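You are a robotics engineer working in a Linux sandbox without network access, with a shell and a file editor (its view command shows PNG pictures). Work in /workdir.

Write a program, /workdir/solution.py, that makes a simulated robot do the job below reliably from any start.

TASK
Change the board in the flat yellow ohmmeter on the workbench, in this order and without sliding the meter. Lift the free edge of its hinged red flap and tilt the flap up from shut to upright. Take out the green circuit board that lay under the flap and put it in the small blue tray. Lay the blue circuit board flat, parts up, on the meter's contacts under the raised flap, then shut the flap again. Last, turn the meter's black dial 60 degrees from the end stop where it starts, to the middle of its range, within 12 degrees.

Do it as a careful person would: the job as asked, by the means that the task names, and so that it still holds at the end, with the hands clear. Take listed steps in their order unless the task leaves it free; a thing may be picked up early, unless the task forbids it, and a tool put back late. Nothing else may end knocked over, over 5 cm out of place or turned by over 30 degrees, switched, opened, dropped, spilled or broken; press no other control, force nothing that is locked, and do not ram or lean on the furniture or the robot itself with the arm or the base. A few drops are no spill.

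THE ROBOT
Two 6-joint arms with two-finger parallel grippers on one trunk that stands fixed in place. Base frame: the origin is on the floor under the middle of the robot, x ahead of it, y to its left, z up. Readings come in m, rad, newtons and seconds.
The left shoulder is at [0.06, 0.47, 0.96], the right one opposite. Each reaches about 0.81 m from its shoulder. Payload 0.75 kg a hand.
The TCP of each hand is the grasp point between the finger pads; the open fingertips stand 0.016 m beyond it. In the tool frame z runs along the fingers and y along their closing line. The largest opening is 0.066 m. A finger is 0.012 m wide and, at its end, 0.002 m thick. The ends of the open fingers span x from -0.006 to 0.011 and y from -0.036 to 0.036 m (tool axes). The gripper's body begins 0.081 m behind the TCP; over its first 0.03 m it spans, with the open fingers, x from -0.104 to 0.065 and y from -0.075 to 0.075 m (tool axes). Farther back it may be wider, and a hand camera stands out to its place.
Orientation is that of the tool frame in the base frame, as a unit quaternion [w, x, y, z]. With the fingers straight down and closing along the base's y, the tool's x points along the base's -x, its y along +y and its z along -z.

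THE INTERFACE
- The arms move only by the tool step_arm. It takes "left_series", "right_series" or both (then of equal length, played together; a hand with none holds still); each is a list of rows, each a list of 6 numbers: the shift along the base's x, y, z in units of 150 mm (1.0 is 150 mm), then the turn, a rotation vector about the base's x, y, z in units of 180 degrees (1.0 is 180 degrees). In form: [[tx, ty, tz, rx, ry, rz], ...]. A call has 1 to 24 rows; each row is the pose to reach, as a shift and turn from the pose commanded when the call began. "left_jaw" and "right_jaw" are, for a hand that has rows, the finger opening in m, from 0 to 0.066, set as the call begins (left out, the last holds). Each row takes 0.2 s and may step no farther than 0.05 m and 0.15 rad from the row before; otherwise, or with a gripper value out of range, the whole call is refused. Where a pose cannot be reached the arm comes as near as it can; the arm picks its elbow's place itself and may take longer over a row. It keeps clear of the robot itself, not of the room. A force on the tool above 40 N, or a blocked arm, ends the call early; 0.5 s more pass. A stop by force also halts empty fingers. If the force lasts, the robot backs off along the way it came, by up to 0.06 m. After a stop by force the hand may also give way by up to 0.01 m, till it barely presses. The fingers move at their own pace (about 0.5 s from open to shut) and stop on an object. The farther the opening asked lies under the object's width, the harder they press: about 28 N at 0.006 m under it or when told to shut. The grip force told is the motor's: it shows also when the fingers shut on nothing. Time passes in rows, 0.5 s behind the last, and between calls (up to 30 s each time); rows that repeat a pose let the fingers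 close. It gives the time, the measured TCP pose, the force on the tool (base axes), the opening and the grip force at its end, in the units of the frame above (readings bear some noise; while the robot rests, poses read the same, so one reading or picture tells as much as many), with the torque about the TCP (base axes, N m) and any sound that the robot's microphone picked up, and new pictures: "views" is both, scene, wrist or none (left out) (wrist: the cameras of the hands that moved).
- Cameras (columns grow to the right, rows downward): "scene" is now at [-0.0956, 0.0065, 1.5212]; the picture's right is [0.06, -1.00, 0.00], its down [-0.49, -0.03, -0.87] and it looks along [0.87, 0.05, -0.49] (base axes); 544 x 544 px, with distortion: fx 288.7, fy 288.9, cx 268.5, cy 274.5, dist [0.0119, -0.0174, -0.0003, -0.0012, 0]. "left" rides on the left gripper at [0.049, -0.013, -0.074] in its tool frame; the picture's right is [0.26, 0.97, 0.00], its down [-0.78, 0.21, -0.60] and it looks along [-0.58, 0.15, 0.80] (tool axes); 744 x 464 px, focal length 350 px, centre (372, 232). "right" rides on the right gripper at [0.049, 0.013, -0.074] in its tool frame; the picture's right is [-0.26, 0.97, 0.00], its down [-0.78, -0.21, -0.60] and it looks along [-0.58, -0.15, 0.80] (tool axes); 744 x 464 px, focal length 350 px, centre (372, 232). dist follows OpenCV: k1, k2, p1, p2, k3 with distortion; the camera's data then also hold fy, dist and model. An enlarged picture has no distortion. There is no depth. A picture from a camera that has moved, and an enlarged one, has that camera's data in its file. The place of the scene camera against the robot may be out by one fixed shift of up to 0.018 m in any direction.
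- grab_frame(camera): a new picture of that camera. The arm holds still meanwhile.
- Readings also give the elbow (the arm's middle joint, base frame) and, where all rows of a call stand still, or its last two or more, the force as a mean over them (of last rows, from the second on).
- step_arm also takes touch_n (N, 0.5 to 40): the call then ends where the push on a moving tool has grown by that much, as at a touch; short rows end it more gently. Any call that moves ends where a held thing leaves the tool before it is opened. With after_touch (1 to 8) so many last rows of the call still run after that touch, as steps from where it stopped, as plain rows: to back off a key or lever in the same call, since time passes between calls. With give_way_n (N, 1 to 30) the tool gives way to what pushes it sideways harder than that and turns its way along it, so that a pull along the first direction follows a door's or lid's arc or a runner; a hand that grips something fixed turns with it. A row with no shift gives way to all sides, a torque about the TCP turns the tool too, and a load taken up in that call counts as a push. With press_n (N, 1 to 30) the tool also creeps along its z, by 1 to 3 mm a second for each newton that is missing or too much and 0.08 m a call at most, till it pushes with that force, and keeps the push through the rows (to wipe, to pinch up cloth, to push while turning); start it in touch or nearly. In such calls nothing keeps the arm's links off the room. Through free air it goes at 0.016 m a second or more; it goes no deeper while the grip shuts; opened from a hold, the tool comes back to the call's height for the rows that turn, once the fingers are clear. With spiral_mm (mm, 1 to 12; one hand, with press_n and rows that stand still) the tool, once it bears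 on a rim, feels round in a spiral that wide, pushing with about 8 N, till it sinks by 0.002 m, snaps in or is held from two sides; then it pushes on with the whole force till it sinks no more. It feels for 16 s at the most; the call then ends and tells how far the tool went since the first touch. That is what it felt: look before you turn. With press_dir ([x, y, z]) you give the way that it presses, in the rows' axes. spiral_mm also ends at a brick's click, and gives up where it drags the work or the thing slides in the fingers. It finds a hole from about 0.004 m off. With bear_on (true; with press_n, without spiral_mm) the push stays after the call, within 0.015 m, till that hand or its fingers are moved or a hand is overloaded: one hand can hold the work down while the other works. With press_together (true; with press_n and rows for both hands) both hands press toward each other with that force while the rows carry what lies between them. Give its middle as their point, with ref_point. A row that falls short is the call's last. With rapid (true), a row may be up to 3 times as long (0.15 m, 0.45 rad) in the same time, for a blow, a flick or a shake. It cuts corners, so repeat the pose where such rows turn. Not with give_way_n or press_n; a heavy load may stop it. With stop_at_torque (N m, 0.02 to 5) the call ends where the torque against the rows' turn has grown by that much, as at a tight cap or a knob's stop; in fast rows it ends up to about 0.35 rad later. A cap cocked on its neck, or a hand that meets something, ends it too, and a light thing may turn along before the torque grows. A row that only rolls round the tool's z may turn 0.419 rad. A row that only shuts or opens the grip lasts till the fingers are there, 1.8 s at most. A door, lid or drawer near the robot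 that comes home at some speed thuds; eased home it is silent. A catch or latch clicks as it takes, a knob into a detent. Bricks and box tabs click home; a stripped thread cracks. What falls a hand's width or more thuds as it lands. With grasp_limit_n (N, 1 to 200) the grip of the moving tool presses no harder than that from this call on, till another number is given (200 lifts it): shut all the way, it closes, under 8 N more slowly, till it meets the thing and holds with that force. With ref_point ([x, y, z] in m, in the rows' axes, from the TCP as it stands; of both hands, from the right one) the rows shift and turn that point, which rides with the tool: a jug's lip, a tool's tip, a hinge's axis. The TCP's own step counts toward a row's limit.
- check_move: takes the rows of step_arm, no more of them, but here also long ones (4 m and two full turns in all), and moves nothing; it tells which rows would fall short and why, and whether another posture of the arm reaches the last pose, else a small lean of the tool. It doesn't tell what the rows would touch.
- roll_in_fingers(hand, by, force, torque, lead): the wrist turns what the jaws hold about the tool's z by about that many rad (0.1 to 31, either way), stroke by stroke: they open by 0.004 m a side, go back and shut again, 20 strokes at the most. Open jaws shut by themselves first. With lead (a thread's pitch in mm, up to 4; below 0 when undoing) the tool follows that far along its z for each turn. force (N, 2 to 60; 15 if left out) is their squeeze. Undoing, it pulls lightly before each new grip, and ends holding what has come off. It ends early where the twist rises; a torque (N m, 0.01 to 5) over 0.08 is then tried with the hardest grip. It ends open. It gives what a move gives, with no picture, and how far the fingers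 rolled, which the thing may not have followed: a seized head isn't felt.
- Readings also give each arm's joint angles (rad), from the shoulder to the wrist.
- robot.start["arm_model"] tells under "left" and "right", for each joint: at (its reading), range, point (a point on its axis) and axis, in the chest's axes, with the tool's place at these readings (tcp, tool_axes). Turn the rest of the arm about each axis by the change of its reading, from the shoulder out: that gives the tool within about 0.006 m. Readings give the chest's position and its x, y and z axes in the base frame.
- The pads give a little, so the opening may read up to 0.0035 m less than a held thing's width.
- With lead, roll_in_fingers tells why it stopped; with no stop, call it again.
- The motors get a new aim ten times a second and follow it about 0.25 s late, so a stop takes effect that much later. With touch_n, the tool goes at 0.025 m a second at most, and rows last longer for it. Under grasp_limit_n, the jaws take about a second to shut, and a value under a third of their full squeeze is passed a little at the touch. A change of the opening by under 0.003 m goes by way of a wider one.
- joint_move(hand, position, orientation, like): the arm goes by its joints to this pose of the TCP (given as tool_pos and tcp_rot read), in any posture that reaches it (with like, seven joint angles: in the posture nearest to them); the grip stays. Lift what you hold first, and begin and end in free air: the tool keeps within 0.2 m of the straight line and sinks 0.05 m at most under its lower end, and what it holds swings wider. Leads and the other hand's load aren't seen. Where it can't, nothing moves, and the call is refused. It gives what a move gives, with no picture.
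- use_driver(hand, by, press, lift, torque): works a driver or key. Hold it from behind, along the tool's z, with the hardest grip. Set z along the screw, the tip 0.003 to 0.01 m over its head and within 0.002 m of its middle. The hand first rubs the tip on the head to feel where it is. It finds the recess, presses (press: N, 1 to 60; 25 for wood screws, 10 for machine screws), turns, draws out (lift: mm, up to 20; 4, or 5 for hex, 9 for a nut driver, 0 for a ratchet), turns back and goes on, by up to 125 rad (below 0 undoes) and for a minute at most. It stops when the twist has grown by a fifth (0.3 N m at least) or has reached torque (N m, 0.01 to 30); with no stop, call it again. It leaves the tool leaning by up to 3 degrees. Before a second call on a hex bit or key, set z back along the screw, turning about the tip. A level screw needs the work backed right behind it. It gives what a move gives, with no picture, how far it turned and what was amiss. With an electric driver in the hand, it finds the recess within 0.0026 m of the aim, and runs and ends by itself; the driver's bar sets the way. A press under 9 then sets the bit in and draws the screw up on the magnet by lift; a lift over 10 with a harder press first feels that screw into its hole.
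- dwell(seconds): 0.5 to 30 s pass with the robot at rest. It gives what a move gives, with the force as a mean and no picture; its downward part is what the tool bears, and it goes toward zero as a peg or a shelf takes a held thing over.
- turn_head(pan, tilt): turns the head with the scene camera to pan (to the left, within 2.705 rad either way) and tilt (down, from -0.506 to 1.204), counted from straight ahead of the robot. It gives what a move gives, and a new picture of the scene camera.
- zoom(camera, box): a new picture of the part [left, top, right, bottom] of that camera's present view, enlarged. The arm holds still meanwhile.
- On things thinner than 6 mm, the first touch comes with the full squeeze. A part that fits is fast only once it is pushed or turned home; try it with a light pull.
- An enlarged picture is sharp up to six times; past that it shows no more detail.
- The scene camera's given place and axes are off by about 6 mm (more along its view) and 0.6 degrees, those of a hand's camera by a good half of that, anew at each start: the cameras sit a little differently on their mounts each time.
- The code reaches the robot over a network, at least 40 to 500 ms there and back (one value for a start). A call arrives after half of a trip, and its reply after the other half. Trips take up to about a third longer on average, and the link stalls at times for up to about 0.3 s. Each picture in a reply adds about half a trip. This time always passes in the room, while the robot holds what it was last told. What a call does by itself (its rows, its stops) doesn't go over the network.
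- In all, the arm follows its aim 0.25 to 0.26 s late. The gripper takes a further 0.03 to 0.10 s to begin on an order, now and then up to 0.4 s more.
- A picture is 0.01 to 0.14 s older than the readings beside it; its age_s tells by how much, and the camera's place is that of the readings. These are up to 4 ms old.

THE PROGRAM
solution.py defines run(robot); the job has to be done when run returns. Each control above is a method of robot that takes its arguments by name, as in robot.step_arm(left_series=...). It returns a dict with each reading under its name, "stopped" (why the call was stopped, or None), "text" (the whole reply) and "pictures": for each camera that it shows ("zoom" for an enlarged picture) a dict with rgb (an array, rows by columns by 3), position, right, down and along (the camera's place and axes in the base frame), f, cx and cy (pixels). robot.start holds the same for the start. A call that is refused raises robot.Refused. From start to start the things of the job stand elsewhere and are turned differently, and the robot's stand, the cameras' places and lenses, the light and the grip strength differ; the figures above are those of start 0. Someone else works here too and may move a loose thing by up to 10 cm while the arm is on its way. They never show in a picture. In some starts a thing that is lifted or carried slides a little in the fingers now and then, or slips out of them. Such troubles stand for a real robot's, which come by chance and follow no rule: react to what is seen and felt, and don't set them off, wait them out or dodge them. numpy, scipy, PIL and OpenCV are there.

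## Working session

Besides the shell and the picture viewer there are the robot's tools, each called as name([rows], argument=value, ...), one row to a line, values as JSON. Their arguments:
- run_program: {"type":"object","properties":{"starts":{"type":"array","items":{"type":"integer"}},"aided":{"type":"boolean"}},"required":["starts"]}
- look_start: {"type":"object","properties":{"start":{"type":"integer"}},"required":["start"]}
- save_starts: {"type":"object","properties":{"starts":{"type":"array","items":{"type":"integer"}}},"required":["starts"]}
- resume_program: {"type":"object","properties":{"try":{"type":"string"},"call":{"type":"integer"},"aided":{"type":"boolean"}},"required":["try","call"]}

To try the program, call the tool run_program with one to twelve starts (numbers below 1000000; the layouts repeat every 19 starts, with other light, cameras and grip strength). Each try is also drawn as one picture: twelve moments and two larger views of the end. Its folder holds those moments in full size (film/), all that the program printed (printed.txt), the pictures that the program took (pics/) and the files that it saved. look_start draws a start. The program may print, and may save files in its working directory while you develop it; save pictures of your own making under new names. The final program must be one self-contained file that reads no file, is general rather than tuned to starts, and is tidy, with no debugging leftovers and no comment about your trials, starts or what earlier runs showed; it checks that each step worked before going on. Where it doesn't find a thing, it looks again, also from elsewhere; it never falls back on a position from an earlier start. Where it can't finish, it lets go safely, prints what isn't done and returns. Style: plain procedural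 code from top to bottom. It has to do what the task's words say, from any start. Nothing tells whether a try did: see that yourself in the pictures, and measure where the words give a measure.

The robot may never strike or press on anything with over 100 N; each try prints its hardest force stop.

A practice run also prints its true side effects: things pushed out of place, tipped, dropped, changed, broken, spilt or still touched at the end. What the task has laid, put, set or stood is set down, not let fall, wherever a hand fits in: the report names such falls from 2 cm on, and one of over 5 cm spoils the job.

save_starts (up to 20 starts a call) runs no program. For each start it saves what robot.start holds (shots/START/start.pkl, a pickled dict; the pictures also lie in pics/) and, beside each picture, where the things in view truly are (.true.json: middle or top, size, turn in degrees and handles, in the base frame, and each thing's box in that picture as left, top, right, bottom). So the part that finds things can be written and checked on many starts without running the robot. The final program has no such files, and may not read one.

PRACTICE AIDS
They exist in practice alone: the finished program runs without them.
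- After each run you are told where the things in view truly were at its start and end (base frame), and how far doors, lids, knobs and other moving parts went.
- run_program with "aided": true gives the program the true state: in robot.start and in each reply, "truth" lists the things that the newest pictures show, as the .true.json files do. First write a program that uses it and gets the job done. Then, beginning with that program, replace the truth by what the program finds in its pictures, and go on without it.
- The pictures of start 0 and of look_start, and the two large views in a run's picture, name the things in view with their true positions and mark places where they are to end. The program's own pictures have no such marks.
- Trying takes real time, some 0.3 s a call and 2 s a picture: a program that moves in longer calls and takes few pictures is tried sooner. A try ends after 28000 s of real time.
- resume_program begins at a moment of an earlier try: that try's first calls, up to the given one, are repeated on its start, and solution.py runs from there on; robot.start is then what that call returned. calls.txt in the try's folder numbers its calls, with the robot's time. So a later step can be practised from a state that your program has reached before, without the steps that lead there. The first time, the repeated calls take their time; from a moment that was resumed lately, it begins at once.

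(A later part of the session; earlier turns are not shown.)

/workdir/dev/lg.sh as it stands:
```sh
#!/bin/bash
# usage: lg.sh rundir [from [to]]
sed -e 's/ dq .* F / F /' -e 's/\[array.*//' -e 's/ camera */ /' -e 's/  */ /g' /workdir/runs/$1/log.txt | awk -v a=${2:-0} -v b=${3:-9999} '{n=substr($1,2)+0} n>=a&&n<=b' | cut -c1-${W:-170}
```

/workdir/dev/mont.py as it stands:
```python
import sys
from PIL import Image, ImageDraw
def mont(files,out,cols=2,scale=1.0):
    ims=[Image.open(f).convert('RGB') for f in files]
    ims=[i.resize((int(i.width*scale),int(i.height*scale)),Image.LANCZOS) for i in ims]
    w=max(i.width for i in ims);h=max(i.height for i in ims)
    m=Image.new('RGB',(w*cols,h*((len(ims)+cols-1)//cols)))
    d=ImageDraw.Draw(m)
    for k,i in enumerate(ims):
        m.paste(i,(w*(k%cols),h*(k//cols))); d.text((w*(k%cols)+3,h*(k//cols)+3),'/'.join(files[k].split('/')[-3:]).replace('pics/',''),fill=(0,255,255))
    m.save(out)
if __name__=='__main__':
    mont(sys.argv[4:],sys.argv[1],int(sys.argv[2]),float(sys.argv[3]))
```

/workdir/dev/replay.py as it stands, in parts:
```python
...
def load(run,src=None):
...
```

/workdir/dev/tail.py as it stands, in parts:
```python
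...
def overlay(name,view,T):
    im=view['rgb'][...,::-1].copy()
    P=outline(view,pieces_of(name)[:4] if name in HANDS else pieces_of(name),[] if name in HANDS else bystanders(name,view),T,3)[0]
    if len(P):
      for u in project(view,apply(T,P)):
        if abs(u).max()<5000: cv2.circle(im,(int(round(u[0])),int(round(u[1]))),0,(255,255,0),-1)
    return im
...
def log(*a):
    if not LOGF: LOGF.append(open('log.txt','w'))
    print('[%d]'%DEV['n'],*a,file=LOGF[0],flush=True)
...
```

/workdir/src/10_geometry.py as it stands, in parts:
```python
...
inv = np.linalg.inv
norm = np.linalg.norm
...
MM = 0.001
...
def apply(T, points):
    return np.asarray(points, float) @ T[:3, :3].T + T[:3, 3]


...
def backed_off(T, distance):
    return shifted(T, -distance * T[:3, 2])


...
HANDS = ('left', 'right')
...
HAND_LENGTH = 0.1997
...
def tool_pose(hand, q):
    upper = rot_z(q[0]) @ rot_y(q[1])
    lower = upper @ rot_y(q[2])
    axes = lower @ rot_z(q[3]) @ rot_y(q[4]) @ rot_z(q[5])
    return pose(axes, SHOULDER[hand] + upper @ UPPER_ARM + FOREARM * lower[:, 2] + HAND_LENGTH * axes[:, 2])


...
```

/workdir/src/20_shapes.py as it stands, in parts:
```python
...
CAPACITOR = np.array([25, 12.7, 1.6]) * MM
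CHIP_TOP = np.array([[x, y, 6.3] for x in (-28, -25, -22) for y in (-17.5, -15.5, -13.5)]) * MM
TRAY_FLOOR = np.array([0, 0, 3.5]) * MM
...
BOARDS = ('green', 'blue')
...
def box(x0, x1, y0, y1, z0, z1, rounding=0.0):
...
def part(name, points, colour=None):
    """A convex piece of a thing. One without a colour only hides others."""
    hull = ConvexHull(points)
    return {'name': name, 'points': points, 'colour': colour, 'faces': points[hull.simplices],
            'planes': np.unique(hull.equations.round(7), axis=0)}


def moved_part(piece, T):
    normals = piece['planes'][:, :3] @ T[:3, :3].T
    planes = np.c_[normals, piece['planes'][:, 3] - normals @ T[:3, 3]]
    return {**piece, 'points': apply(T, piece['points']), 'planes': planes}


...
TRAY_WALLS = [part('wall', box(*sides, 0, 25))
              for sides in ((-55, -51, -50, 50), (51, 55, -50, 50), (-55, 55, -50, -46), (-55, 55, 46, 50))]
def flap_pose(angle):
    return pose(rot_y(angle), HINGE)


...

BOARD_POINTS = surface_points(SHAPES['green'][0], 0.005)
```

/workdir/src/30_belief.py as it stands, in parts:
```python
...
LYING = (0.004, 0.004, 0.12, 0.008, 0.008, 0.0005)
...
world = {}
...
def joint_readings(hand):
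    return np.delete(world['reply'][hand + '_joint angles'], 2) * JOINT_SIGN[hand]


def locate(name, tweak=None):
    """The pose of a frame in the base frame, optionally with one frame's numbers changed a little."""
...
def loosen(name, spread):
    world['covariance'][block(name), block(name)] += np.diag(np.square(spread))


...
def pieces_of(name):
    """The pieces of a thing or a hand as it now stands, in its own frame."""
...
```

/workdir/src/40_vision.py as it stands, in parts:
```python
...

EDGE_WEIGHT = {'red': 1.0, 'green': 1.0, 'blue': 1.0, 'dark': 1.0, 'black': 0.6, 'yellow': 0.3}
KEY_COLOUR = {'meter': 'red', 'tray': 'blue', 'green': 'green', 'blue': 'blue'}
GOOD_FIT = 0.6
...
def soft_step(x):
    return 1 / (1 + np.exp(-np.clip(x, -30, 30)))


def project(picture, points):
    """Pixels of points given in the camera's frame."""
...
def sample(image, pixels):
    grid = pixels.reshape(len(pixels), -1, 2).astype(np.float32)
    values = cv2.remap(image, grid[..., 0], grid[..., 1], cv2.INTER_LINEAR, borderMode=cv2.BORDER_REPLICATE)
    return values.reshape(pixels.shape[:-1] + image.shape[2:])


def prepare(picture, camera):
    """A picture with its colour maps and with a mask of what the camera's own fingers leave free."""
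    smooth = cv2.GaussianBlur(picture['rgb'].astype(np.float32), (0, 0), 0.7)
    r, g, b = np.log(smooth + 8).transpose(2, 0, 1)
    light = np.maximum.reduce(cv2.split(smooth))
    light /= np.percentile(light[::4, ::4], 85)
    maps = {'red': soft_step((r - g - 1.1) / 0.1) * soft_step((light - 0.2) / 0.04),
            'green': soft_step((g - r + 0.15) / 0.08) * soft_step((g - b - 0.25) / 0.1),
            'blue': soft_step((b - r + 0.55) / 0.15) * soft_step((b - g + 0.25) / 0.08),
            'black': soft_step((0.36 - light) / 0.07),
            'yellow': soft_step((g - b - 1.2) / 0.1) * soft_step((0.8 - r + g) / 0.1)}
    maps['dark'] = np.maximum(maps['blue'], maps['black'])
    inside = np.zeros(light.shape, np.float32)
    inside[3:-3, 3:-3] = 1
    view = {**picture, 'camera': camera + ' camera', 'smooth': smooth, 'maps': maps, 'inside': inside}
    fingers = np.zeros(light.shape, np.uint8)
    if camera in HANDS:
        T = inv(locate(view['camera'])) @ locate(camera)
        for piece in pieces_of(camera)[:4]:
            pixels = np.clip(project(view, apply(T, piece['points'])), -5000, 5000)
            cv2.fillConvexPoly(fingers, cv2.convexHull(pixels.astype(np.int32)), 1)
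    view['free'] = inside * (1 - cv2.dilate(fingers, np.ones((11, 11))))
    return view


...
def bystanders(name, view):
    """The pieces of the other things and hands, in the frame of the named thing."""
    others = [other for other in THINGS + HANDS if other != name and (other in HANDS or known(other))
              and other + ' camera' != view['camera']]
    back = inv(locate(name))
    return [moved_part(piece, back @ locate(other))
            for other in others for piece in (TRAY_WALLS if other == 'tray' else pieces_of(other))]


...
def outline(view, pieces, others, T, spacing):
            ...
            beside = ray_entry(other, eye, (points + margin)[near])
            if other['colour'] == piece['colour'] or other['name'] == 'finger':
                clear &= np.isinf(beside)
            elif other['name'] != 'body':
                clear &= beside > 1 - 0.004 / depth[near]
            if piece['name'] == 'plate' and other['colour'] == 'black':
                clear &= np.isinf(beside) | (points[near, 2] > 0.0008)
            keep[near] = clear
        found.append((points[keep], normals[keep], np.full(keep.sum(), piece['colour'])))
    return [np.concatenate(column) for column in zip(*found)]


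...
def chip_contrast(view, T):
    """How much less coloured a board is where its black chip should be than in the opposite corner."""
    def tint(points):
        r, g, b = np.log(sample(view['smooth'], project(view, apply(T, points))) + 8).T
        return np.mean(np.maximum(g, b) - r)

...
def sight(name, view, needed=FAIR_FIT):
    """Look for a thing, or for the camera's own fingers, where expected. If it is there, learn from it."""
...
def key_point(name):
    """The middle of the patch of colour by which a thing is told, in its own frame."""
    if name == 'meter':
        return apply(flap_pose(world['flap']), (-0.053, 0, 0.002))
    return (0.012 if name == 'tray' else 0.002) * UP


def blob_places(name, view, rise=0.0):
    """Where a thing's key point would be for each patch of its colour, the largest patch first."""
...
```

```bash
cd /workdir && cat > dev/data.py <<'E'
exec(open('/workdir/dev/lib.py').read())
import copy
def trace(*a): LAST[:]=a
LAST=[]
def views(run):
    """yields (label, view) with world set up from the truth"""
    d=glob.glob('/workdir/runs/%s'%run)[0]
    start,L=pickle.load(open(d+'/calls.pkl','rb'))
    def rest(tag):
        n,w=pickle.load(open(d+'/snap_%s.pkl'%tag,'rb')); world.clear(); world.update(w); return n
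    n=rest('truth')
    yield 'wide',prepare(L[n-1][2]['pictures']['scene'],'scene')
    for i,name in enumerate(('meter','tray','blue')): yield name,prepare(L[n+i][2]['pictures']['zoom'],'scene')
    for h in('right','left'):
        if os.path.exists(d+'/snap_%s.pkl'%h):
            n=rest(h); p=L[n-1][2]['pictures'][h]; sight(h,prepare(p,h),GOOD_FIT); yield h,prepare(p,h)
import os
RUNS=[os.path.basename(os.path.dirname(f)) for f in sorted(glob.glob('/workdir/runs/*/snap_truth.pkl'))]
E
cat > dev/c1.py <<'E'
exec(open('/workdir/dev/data.py').read())
PTS={'flap':('meter',apply(flap_pose(0),[[x,y,0.003] for x in np.linspace(-0.08,-0.01,8) for y in(-0.008,0,0.008)])),
 'body':('meter',np.array([[x,y,0.032] for x in(-0.055,-0.045) for y in np.linspace(-0.08,0.08,9)])),
 'bench':('meter',np.array([[x,y,0] for x in(0.09,0.1,0.11) for y in np.linspace(0,0.08,9)])),
 'green':('green',np.array([[x,y,0.0016] for x in(-0.03,-0.026,-0.022) for y in(0,0.01,0.02)]+[[x,y,0.0016] for x in(0.03,0.026,0.022) for y in(-0.02,-0.01,0)])),
 'blue':('blue',np.array([[x,y,0.0016] for x in np.linspace(-0.012,0.015,6) for y in np.linspace(-0.02,0.02,6)])),
 'chip':('blue',CHIP_TOP),
 'tray':('tray',np.array([[x,y,0.0035] for x in np.linspace(-0.02,0.02,5) for y in np.linspace(-0.02,0.02,5)]))}
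th=[]
for run in RUNS:
    row=[]
    for label,v in views(run):
        row.append(cv2.resize(v['rgb'][...,::-1],(200,160),interpolation=cv2.INTER_AREA))
        if label=='wide': continue
        o=[]
        for n in {'meter':['meter','green'],'tray':['tray'],'blue':['blue'],'right':['meter','green','blue'],'left':['tray']}[label]:
            ok=sight(n,v); o.append('%s %.2f'%(n[:2],LAST[4]))
            if ok:
                T=inv(locate(v['camera']))@locate(n)
                for k,(m,P) in PTS.items():
                    if m==n:
                        c=np.log(sample(v['smooth'],project(v,apply(T,P)))+8); c=np.median(np.c_[c[:,0]-c[:,1],c[:,1]-c[:,2],np.exp(c.max(1))-8],0)
                        o.append('%s(%.1f %.1f %d)'%(k,*c))
        print(run[-2:],label[:2],*o)
    th.append(np.hstack(row+[row[0]*0]*(6-len(row))))
cv2.imwrite('/tmp/a.png',np.vstack(th))
E
python3 dev/c1.py
```

```text
40 me me 0.88 flap(1.2 0.6 254) body(0.4 1.3 254) bench(0.2 0.9 253) gr 0.65 green(-0.3 1.0 102)
40 tr tr 0.84 tray(-0.2 -0.2 127)
40 bl bl 0.84 blue(-0.0 -0.2 106) chip(0.3 0.5 79)
40 ri me 0.66 flap(0.8 0.4 254) body(0.2 0.9 254) bench(0.5 0.5 253) gr 0.74 green(0.3 0.5 229) bl 0.88 blue(0.0 -0.1 124) chip(0.4 0.5 102)
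40 le tr 0.88 tray(-0.1 -0.1 135)
41 me me 0.89 flap(1.3 0.7 241) body(0.5 1.4 249) bench(0.3 1.0 235) gr 0.74 green(-0.2 1.1 85)
41 tr tr 0.85 tray(-0.2 -0.2 105)
41 bl bl 0.78 blue(0.1 -0.1 86) chip(0.4 0.5 73)
41 ri me 0.62 flap(1.0 0.5 220) body(0.5 1.2 214) bench(0.5 0.7 217) gr 0.64 green(0.5 0.5 198) bl 0.76 blue(0.1 -0.2 83) chip(0.4 0.5 74)
41 le tr 0.74 tray(-0.1 -0.1 126)
42 me me 0.92 flap(1.3 0.7 228) body(0.4 1.5 236) bench(0.3 0.8 229) gr 0.75 green(-0.3 1.1 83)
42 tr tr 0.71 tray(-0.2 -0.2 103)
42 bl bl 0.82 blue(0.0 -0.1 89) chip(0.3 0.5 67)
42 ri me 0.81 flap(1.1 0.6 254) body(0.4 1.3 254) bench(0.5 0.7 249) gr 0.76 green(0.5 0.6 222) bl 0.81 blue(0.0 -0.0 95) chip(0.3 0.5 80)
42 le tr 0.59 tray(-0.2 -0.2 107)
43 me me 0.88 flap(1.4 0.7 209) body(0.5 1.5 216) bench(0.5 1.0 198) gr 0.68 green(-0.3 1.2 67)
43 tr tr 0.63 tray(-0.0 -0.1 88)
43 bl bl 0.83 blue(0.1 -0.1 74) chip(0.4 0.5 55)
43 ri me 0.85 flap(0.9 0.6 232) body(0.5 1.5 246) bench(1.1 0.6 217) gr 0.65 green(0.3 0.7 92) bl 0.88 blue(0.0 -0.1 89) chip(0.3 0.5 64)
43 le tr 0.69 tray(0.0 -0.1 133)
44 me me 0.86 flap(1.4 0.6 198) body(0.5 1.4 207) bench(0.4 0.9 186) gr 0.77 green(-0.2 1.1 66)
44 tr tr 0.93 tray(-0.1 -0.2 83)
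44 bl bl 0.84 blue(0.1 -0.1 68) chip(0.4 0.5 51)
44 ri me 0.73 flap(1.1 0.5 254) body(0.3 1.0 254) bench(0.4 0.6 241) gr 0.70 green(0.4 0.5 208) bl 0.90 blue(-0.0 -0.1 117) chip(0.2 0.4 78)
44 le tr 0.72 tray(-0.1 -0.2 124)
45 me me 0.87 flap(1.4 0.6 241) body(0.5 1.4 250) bench(0.4 0.9 231) gr 0.74 green(-0.3 1.1 80)
45 tr tr 0.54 tray(-0.1 -0.2 106)
45 bl bl 0.84 blue(0.1 -0.1 86) chip(0.3 0.5 84)
45 ri me 0.65 flap(1.0 0.5 235) body(0.5 0.9 229) bench(0.5 0.9 228) gr 0.67 green(0.4 0.5 200) bl 0.80 blue(0.1 0.2 227) chip(0.3 0.4 134)
45 le tr 0.85 tray(0.1 -0.1 129)
47 me me 0.93 flap(1.4 0.7 200) body(0.6 1.5 207) bench(0.5 0.8 203) gr 0.77 green(-0.1 1.1 68)
47 tr tr 0.62 tray(-0.1 -0.2 75)
47 bl bl 0.80 blue(0.2 -0.0 72) chip(0.3 0.5 64)
47 ri me 0.82 flap(1.1 0.6 240) body(0.5 1.3 248) bench(0.4 0.9 239) gr 0.69 green(0.5 0.5 219) bl 0.82 blue(0.2 0.2 139) chip(0.3 0.4 134)
47 le tr 0.88 tray(0.0 -0.1 111)
48 me me 0.90 flap(1.4 0.6 245) body(0.5 1.4 253) bench(0.4 0.9 233) gr 0.75 green(-0.3 1.2 84)
48 tr tr 0.54 tray(-0.0 -0.1 108)
48 bl bl 0.80 blue(0.1 -0.1 89) chip(0.3 0.5 73)
48 ri me 0.69 flap(0.7 0.5 254) body(0.3 1.1 254) bench(0.5 0.7 84) gr 0.72 green(0.4 0.4 254) bl 0.85 blue(0.1 -0.1 113) chip(0.3 0.4 148)
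48 le tr 0.83 tray(0.1 -0.1 134)
49 me me 0.94 flap(1.4 0.6 233) body(0.5 1.5 242) bench(0.4 0.9 220) gr 0.77 green(-0.3 1.1 78)
49 tr tr 0.68 tray(-0.1 -0.2 100)
49 bl bl 0.81 blue(0.1 -0.1 85) chip(0.3 0.4 67)
49 ri me 0.74 flap(0.9 0.5 238) body(0.5 1.4 242) bench(0.5 0.8 208) gr 0.75 green(0.4 0.5 226) bl 0.82 blue(0.1 -0.0 92) chip(0.2 0.4 106)
49 le tr 0.87 tray(0.0 -0.0 120)
50 me me 0.86 flap(1.4 0.7 215) body(0.4 1.4 221) bench(0.3 0.9 193) gr 0.80 green(-0.3 1.0 79)
50 tr tr 0.65 tray(-0.1 -0.2 97)
50 bl bl 0.82 blue(0.1 -0.1 83) chip(0.3 0.5 63)
50 ri me 0.74 flap(0.9 0.5 228) body(0.4 1.0 227) bench(0.5 0.8 203) gr 0.72 green(0.2 0.5 180) bl 0.80 blue(0.1 -0.1 88) chip(0.3 0.4 103)
50 le tr 0.90 tray(-0.0 -0.1 108)
```

View /tmp/a.png

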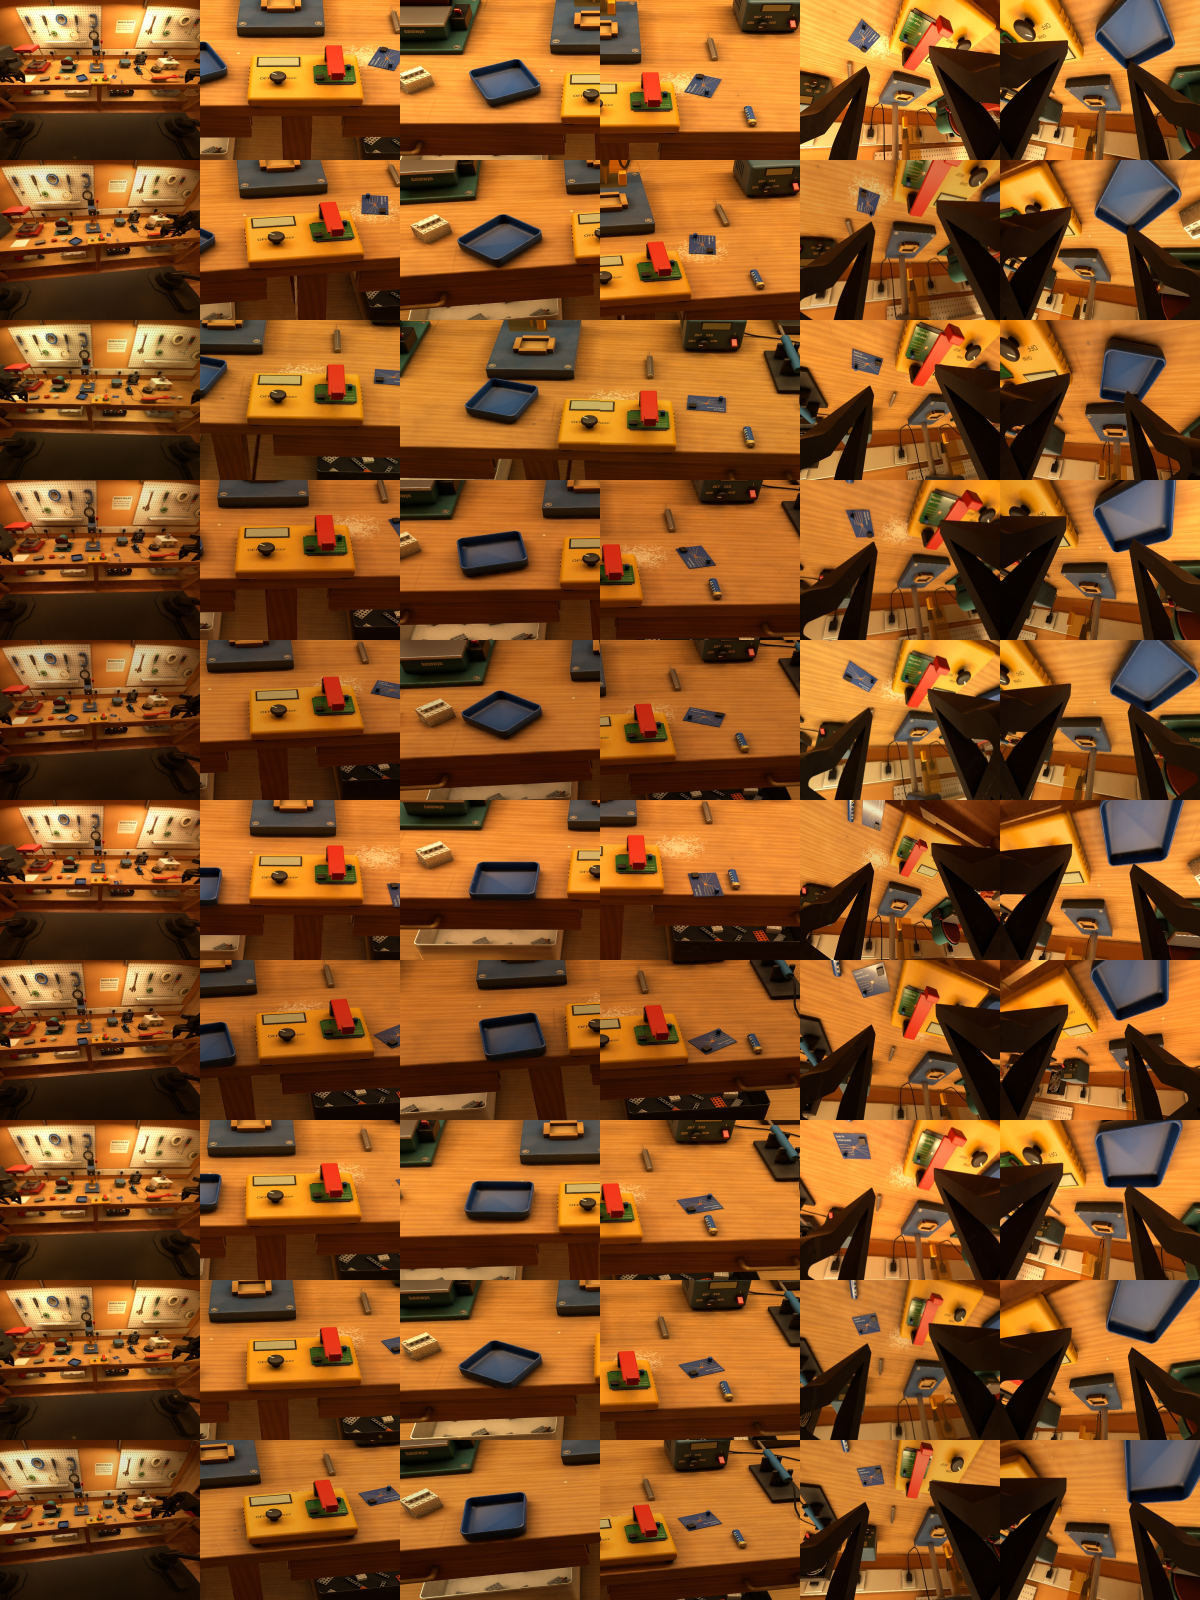

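```bash
cd /workdir && cat > dev/c2.py <<'E'
exec(open('/workdir/dev/data.py').read())
out=[]
for run,lab,n in [('013_start45','tray','tray'),('013_start48','tray','tray'),('013_start43','tray','tray'),('013_start42','left','tray'),('013_start43','left','tray'),('013_start41','left','tray')]:
    for label,v in views(run):
        if label=='meter': sight('meter',v)
        if label==lab:
            loosen(n,LYING)
            sight(n,v); T=LAST[3]; print(run,LAST[4],LAST[6]*1000,(inv(locate('bench'))@locate(n))[:3,3]*1000)
            c=project(v,T[:3,3]); h=int(0.085*v['f']/T[2,3]); s=220/h
            im=overlay(n,v,T,s); x,y=(c*s).astype(int); im=cv2.copyMakeBorder(im,220,220,220,220,0)
            out.append(im[y:y+440,x:x+440])
cv2.imwrite('/tmp/a.png',np.vstack([np.hstack(out[:3]),np.hstack(out[3:])]))
E
python3 dev/c2.py
```

```text
013_start45 0.5359477124183006 [-1.5  0.2  4.9 -0.1 -0.2 -1.5] [587.9 207.9  -0.6]
013_start48 0.5436241610738255 [ 4.  -0.7 -8.1 -0.  -0.5 -1. ] [640.3 141.1  -0.4]
013_start43 0.6209150326797386 [ 1.3 -2.2 -1.  -0.5  3.2 -3.6] [648.4 191.2  -1.5]
013_start42 0.6011904761904762 [17.2 50.1 -8.7 -4.3  8.2  8.8] [679.2 219.4  -0.1]
013_start43 0.7744360902255639 [ 55.   19.9 -26.1   6.    1.5   4.3] [640.8 188.2  -0.1]
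013_start41 0.8243243243243243 [-76.3  -2.1 -73.5 -11.6   2.8   3.8] [624.  124.6  -0. ]
```

View /tmp/a.png

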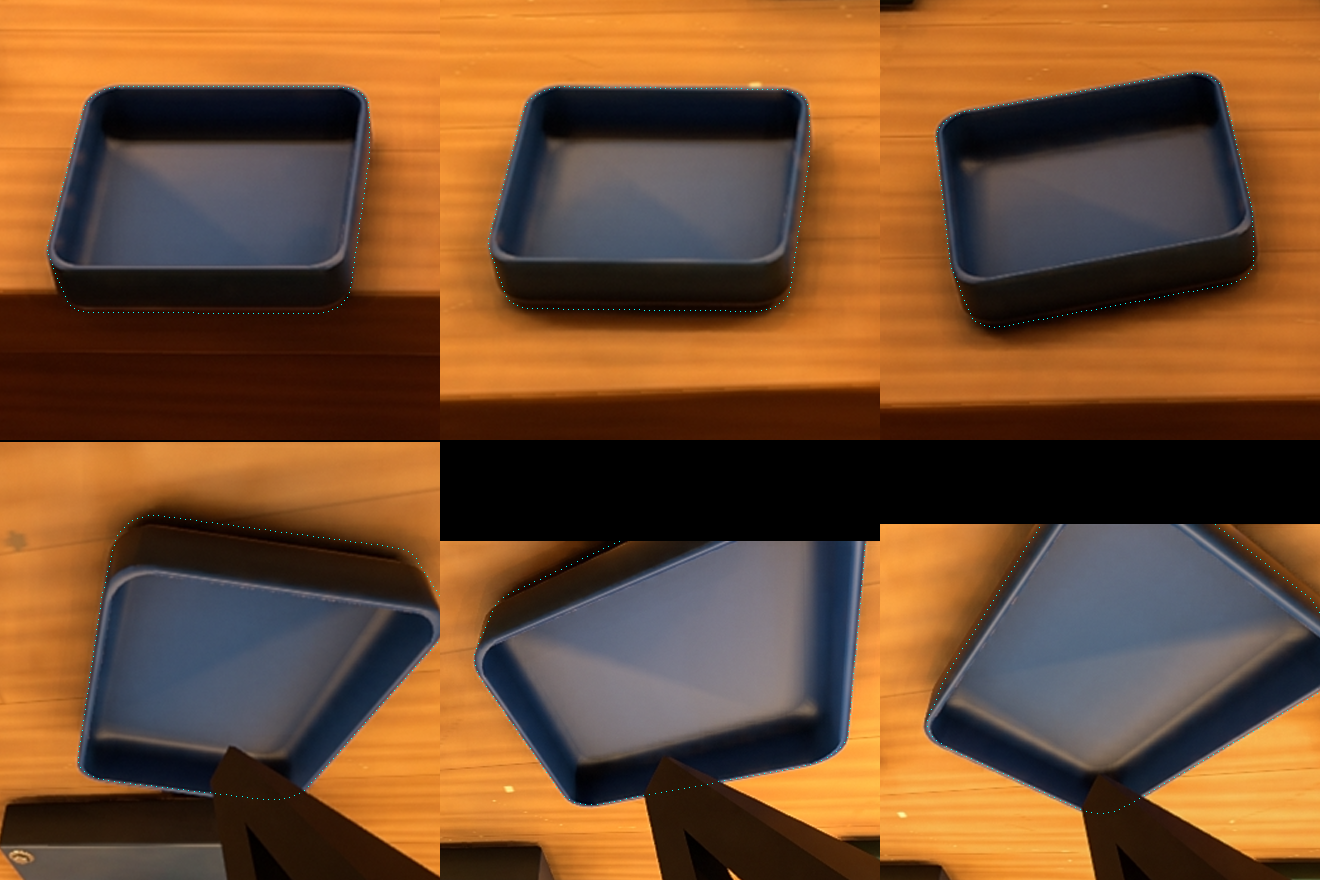

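```bash
cd /workdir/runs && ls 011_start2/o*green_[lr].jpg 011_start2/o*blue_[lr].jpg 011_start18/o*blue_[lr].jpg | xargs -n1 basename | tr '\n' ' '; python3 ../dev/mont.py /tmp/a.png 2 0.9 011_start15/o061_green_r.jpg 011_start15/o063_green_r.jpg 011_start15/o066_green_r.jpg 011_start15/o069_green_l.jpg 011_start15/o074_green_l.jpg 011_start15/o078_green_l.jpg
```

```text
o058_blue_r.jpg o060_blue_r.jpg o064_blue_r.jpg o066_blue_r.jpg o073_blue_r.jpg o028_green_r.jpg o030_green_r.jpg o034_green_r.jpg o037_green_r.jpg o039_green_r.jpg o040_green_l.jpg o042_green_l.jpg o047_green_l.jpg o049_green_l.jpg o056_green_l.jpg o059_blue_r.jpg o061_blue_r.jpg o065_blue_r.jpg o069_blue_r.jpg o076_blue_r.jpg 
```

View /tmp/a.png

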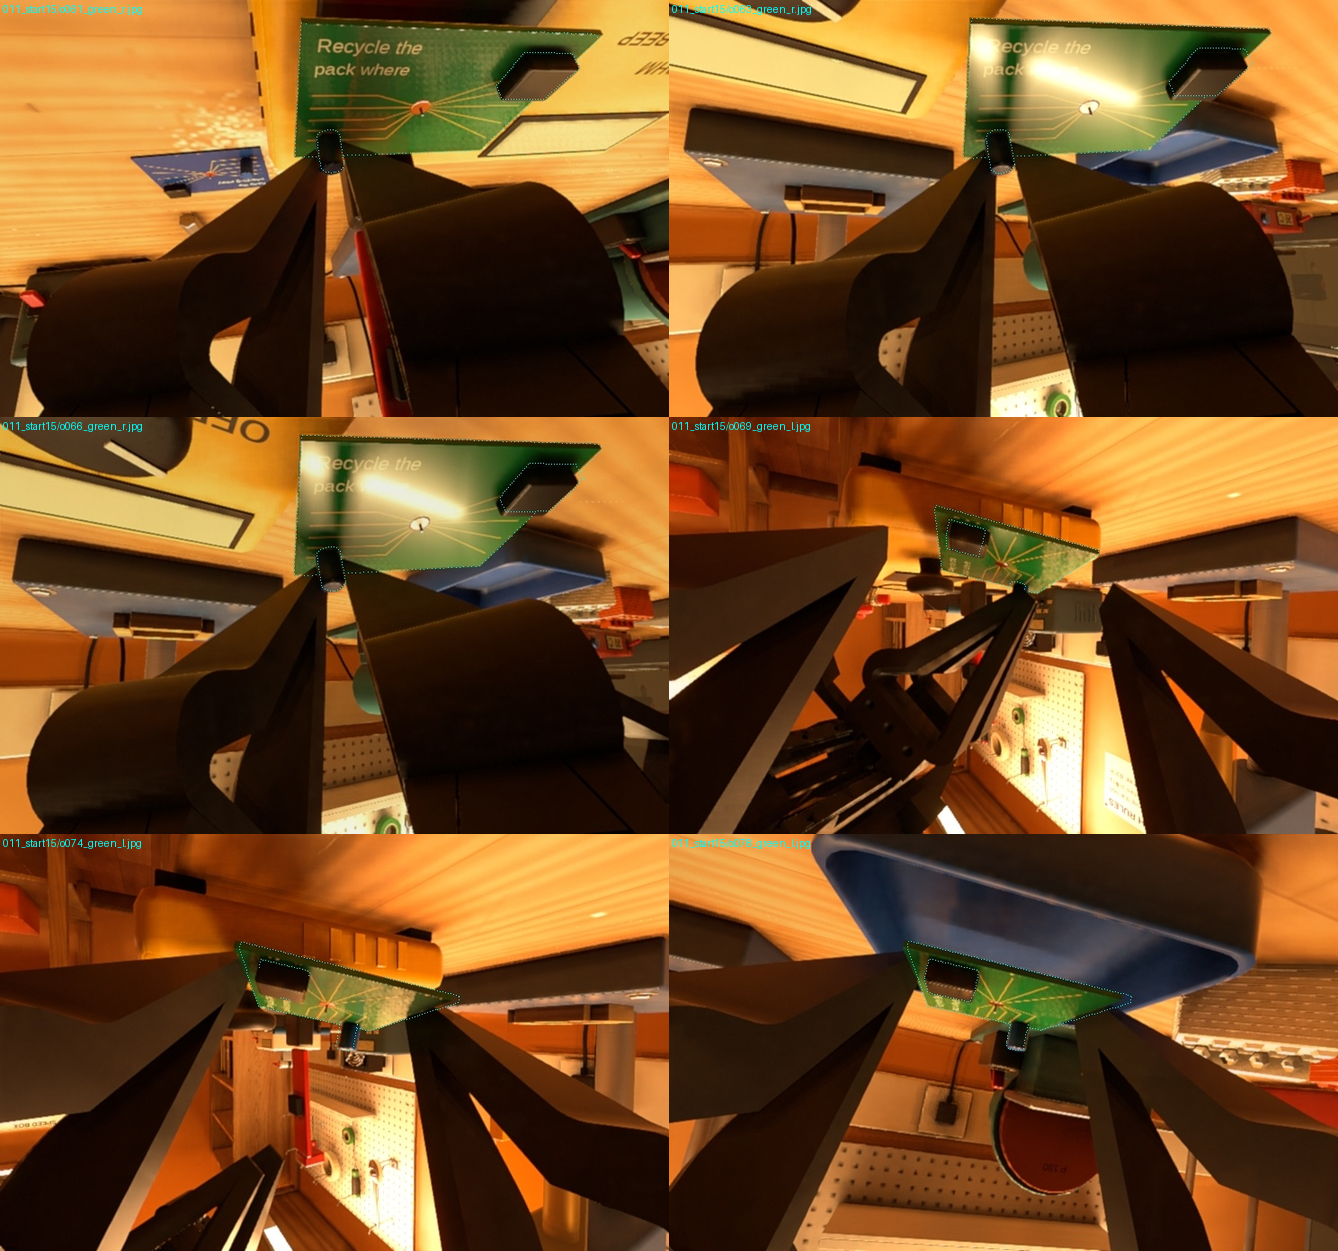

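```bash
cd /workdir && grep -n "SNAP step4" runs/011_start2/log.txt runs/011_start18/log.txt; W=150 dev/lg.sh 011_start2 76 | grep -v "sight right right\|sight left left" | tail -48;  echo; W=150 dev/lg.sh 011_start18 84 | grep -v "sight right right\|sight left left"| grep "dial\|open 0.02\|meter@"
```

```text
runs/011_start2/log.txt:115:[90] SNAP step4
runs/011_start18/log.txt:108:[86] SNAP step4
[76] sight meter right share 0.70 surprise 0.6 [-0. 1.7 -1.1 -0.8 0. -0.6]
[76] sight blue right share 0.84 surprise 1.9 [12.7 -3.8 4.2 -2.5 3.3 -0.3]
[76] meter@bench [612 -16 801] y0 t0 tray@bench [666 183 801] y27 t0 green@tray [667 175 804] y-61 t0 blue@meter [609 -69 835] y90 t0
[76] SNAP step3
[77] sight meter scene share 0.89 surprise 0.9 [-1.4 1.9 -1.3 -0.1 -0.1 -0.2]
[77] flap share 0.00 angle 104.0
[78] move right at [ 280.4 -512.8 1118.6] miss [0. 1. 2.] F [8.8, 0.4, 5.6] open 0.066
[79] sight meter scene share 0.86 surprise 0.7 [ 0.2 0.9 -1.2 -0.1 -0. -0.1]
[79] flap share 0.87 angle 92.5
[80] move right at [ 638.5 -129.2 963.7] miss [ 1.8 -0. 1.7] F [-15.5, -6.6, 2.3] open 0.066
[81] sight meter right share 0.71 surprise 0.8 [ 7.8 -7.3 5. 0.8 3.1 3.7]
[82] move right at [ 645.1 -112.3 952.5] miss [ 0.4 -0.1 -2.2] F [-18.5, -8.3, 2.4] open 0.0403
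[83] sight meter right share 0.69 surprise 1.5 [ 0.5 3.2 -1.9 0.4 -0.5 -1.1]
[84] move right at [650. -99.4 949.5] miss [-0.7 0.1 -0.1] F [-17.7, -7.9, 2.0] open 0.0403
[85] move right at [660.1 -78.6 939.2] miss [-0.5 -0.3 -1.8] F [-20.3, -10.0, 2.8] open 0.0403
[87] move right at [589.7 -75.8 868.9] miss [0.7 2.4 3.7] F [-11.9, -5.3, 6.4] open 0.0239
[88] move right at [588.3 -79.6 868.1] miss [-0.3 -1.2 -4.3] F [16.1, 7.8, -9.6] open 0.0278
[89] move right at [ 564.3 -129.5 889.6] miss [-0.4 -0.1 -3.4] F [15.5, 7.2, -8.1] open 0.0278
[90] sight meter scene share 0.92 surprise 0.6 [-0.2 0.6 -1.1 -0.1 -0.1 -0.1]
[90] flap share 0.86 angle 0.0
[90] meter@bench [612 -16 800] y0 t0 tray@bench [665 183 800] y27 t0 green@tray [667 175 803] y-61 t0 blue@meter [609 -69 834] y90 t0
[90] SNAP step4
[91] sight meter scene share 0.95 surprise 0.5 [-0.5 0.8 -1.1 -0.1 -0. -0.1]
[91] dial max 179 med 51 conc 1.00 angle 60.0
[92] move right at [ 279.3 -513.4 1117.5] miss [-1.1 0.5 1. ] F [8.5, -3.1, 5.8] open 0.066
[93] move left at [551.7 35.2 887.2] miss [-1.2 -0.2 -3.6] F [-13.1, 15.3, 3.3] open 0.0659
[94] sight meter left share 0.87 surprise 0.4 [ 2.6 -4.5 -0.2 0.9 1.1 1.2]
[95] move left at [572.7 30.6 870. ] miss [-1.1 -1.1 0.6] F [-15.1, 17.8, 2.3] open 0.0441
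[96] sight meter left share 0.67 surprise 2.0 [ 1. -2.7 -4.3 -1. -0.7 -1.2]
[97] move left at [589. 28.7 855.5] miss [ 1.2 -0.7 0.6] F [-17.1, 19.3, 2.8] open 0.0441
[99] move left at [588.1 30.9 856.3] miss [-1.3 -0.4 1.5] F [-24.2, 14.6, 3.8] open 0.0267
[101] move left at [576.8 66.3 888.2] miss [-0.9 1. -3.9] F [21.0, -12.2, -5.3] open 0.0436
[102] sight meter scene share 0.91 surprise 3.9 [-4. -0.5 6.3 -0.7 0.2 -0.7]
[102] dial max 170 med 53 conc 1.00 angle -0.1
[102] meter@bench [612 -16 800] y0 t0 tray@bench [666 183 800] y27 t0 green@tray [667 175 803] y-61 t0 blue@meter [609 -69 833] y90 t0
[102] SNAP step5
[103] move left at [ 282.9 494.5 1119.1] miss [-0.6 1.2 2.6] F [9.5, -0.6, 5.8] open 0.0662
[104] sight meter scene share 0.89 surprise 3.9 [-4.1 -1.1 6.6 -0.7 0.3 -0.6]
[104] flap share 0.80 angle 0.0
[105] sight meter scene share 0.92 surprise 3.4 [-3.2 -0.4 6.1 -0.6 0.2 -0.5]
[105] dial max 176 med 53 conc 1.00 angle -0.3
[106] sight green scene share 0.75 surprise 1.8 [-2.6 2.5 2.8 2.7 -0.6 -0.1]
[107] sight blue scene share 0.81 surprise 2.3 [ 4.3 -0.5 11.4 -0.1 0.9 -0.4]
[107] meter@bench [612 -16 800] y0 t0 tray@bench [666 183 801] y27 t0 green@tray [668 172 804] y-61 t0 blue@meter [608 -68 834] y90 t0
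[107] SNAP step6

[84] move right at [ 642.5 -181.7 871.5] miss [-0. 0.1 0.4] F [19.9, 6.8, -8.6] open 0.0276
[85] move right at [ 615.4 -231.3 891.7] miss [ 2. -1.2 0. ] F [18.1, 4.1, -9.7] open 0.0276
[86] meter@bench [ 667 -121 799] y-1 t0 tray@bench [686 173 798] y24 t0 green@tray [688 170 802] y-65 t0 blue@meter [ 665 -172 833] y-90 t0
[87] dial max 197 med 61 conc 1.00 angle 60.5
[95] move right at [641.5 -75.6 851.4] miss [-1.2 -0.5 -2. ] F [-22.2, -23.2, 3.6] open 0.027
[98] dial max 24 med 14 conc 0.99 angle -63.4
[101] dial max 195 med 61 conc 1.00 angle 44.1
[109] move right at [642.1 -74.4 851.3] miss [-0.3 0.8 -2. ] F [-20.4, -23.5, 5.3] open 0.0269
[112] dial max 24 med 15 conc 0.95 angle -31.3
[115] dial max 199 med 61 conc 1.00 angle 21.9
[125] move right at [643.4 -75.2 854.9] miss [ 1.3 -0. 1.8] F [-21.1, -21.9, 6.7] open 0.027
[128] dial max 25 med 15 conc 0.91 angle -43.1
[131] dial max 204 med 61 conc 1.00 angle -6.7
[141] move right at [643.4 -74.2 852.9] miss [ 0.5 1.7 -0.6] F [24.5, 23.6, -5.7] open 0.0271
[147] dial max 212 med 61 conc 1.00 angle 6.1
[147] meter@bench [ 667 -121 798] y0 t0 tray@bench [686 173 798] y24 t0 green@tray [688 169 801] y-65 t0 blue@meter [ 665 -172 832] y-90 t0
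[149] dial max 212 med 61 conc 1.00 angle 5.9
[151] meter@bench [ 667 -121 798] y0 t0 tray@bench [686 174 797] y24 t0 green@tray [688 170 801] y-65 t0 blue@meter [ 665 -172 831] y-90 t1
```

```bash
cd /workdir && cp -r src /tmp/src_011 && python3 - <<'E'
import re
def sub(f,a,b,n=1):
    s=open(f).read(); assert s.count(a)>=1,(f,a); assert n==0 or s.count(a)==n,(f,a,s.count(a)); open(f,'w').write(s.replace(a,b))
G='src/10_geometry.py'; S='src/20_shapes.py'; B='src/30_belief.py'; V='src/40_vision.py'; M='src/50_motion.py'; K='src/60_looking.py'; F='src/70_flap.py'; D='src/80_boards.py'; X='src/85_dial.py'; R='src/90_run.py'
sub(S,"CHIP_TOP = np.array([[x, y, 6.3] for x in (-28, -25, -22) for y in (-17.5, -15.5, -13.5)]) * MM","CHIP_TOP = np.array([[x, y, 6.3] for x in (-29.5, -26.5, -23.5, -20.5) for y in (-18.5, -16.5, -14.5, -12.5)]) * MM")
sub(S,"BOARD_POINTS =","FOREARM_SHAPE = part('forearm', box(-35, 35, -35, 35, -300, 30))\nBOARD_POINTS =")
sub(V,"EDGE_WEIGHT = {'red': 1.0, 'green': 1.0, 'blue': 1.0, 'dark': 1.0, 'black': 0.6, 'yellow': 0.3}","EDGE_WEIGHT = {'red': 1.0, 'green': 1.0, 'blue': 1.0, 'dark': 1.0, 'black': 0.6, 'yellow': 0.3, 'shade': 0.3}")
sub(V,"'red': soft_step((r - g - 1.1) / 0.1) * soft_step((light - 0.2) / 0.04),","'red': soft_step((r - g - 0.6 * (g - b) - 0.4) / 0.07) * soft_step((light - 0.2) / 0.04),")
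sub(V,"maps['dark'] = np.maximum","maps['dark'] = maps['shade'] = np.maximum")
sub(V,"        found.append((points[keep], normals[keep], np.full(keep.sum(), piece['colour'])))",
"""        colours = np.where((piece['name'] == 'tray') & (points[:, 2] < 0.012), 'shade', piece['colour'])
        found.append((points[keep], normals[keep], colours[keep]))""")
sub(V,'''    """The pieces of the other things and hands, in the frame of the named thing."""''','''    """The pieces of the other things and of the arms, in the frame of the named thing."""''')
sub(V,"""    return [moved_part(piece, back @ locate(other))
            for other in others for piece in (TRAY_WALLS if other == 'tray' else pieces_of(other))]
""","""    pieces = [moved_part(piece, back @ locate(other))
              for other in others for piece in (TRAY_WALLS if other == 'tray' else pieces_of(other))]
    for hand in HANDS if view['camera'] == 'scene camera' else ():
        straight_wrist = tool_pose(hand, np.r_[joint_readings(hand)[:3], 0, 0, 0])
        pieces.append(moved_part(FOREARM_SHAPE, back @ backed_off(straight_wrist, HAND_LENGTH)))
    return pieces
""")
sub(V,"        return np.mean(np.maximum(g, b) - r)","        return np.percentile(np.maximum(g, b) - r, 75)")
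E
cat > dev/c3.py <<'E'
exec(open('/workdir/dev/data.py').read())
for run in RUNS:
    o=[run[-2:]]
    for label,v in views(run):
        if label=='wide':
            for n in('meter','tray','blue'):
                P=blob_places(n,v); d=[norm((p-apply(locate(n),key_point(n)))[:2]) for p in P]
                o.append('%s%d/%d:%.0f'%(n[0],np.argmin(d),len(P),min(d)*1000))
            continue
        o.append('|')
        for n in {'meter':['meter','green'],'tray':['tray'],'blue':['blue'],'right':['meter','green','blue'],'left':['tray']}[label]:
            ok=sight(n,v); o.append('%s %.2f'%(n[:2],LAST[4]))
            if n in BOARDS: o.append('(%.2f)'%chip_contrast(v,LAST[3]))
    print(*o)
E
python3 dev/c3.py
```

```text
40 m4/6:17 t0/3:19 b1/3:20 | me 0.88 gr 0.68 (0.63) | tr 0.88 | bl 0.84 (0.47) | me 0.75 gr 0.74 (0.72) bl 0.88 (0.52) | tr 0.89
41 m7/11:10 t0/3:8 b1/3:16 | me 0.90 gr 0.74 (0.37) | tr 0.85 | bl 0.78 (0.61) | me 0.80 gr 0.66 (0.89) bl 0.76 (0.58) | tr 0.80
42 m3/5:14 t1/5:9 b3/5:15 | me 0.91 gr 0.75 (0.53) | tr 0.67 | bl 0.82 (0.62) | me 0.87 gr 0.76 (1.07) bl 0.82 (0.60) | tr 0.60
43 m8/18:17 t0/4:20 b2/4:13 | me 0.87 gr 0.67 (0.54) | tr 0.81 | bl 0.83 (0.59) | me 0.85 gr 0.68 (1.19) bl 0.88 (0.60) | tr 0.80
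44 m4/11:12 t0/7:12 b4/7:12 | me 0.85 gr 0.75 (0.44) | tr 0.94 | bl 0.84 (0.35) | me 0.80 gr 0.71 (1.08) bl 0.90 (0.57) | tr 0.72
45 m6/21:16 t0/3:18 b1/3:20 | me 0.87 gr 0.74 (0.56) | tr 0.74 | bl 0.84 (0.60) | me 0.77 gr 0.66 (0.90) bl 0.80 (0.09) | tr 0.85
47 m5/13:17 t0/6:21 b3/6:20 | me 0.92 gr 0.77 (0.46) | tr 0.79 | bl 0.80 (0.65) | me 0.91 gr 0.69 (1.04) bl 0.82 (0.49) | tr 0.88
48 m3/6:9 t0/3:11 b1/3:13 | me 0.91 gr 0.75 (0.38) | tr 0.75 | bl 0.80 (0.71) | me 0.77 gr 0.72 (0.75) bl 0.85 (0.65) | tr 0.86
49 m3/7:21 t0/3:24 b1/3:25 | me 0.94 gr 0.78 (0.55) | tr 0.81 | bl 0.81 (0.78) | me 0.85 gr 0.71 (0.86) bl 0.83 (0.49) | tr 0.86
50 m7/14:5 t0/5:9 b3/5:2 | me 0.86 gr 0.79 (0.46) | tr 0.76 | bl 0.82 (0.89) | me 0.87 gr 0.73 (0.70) bl 0.80 (0.59) | tr 0.90
```

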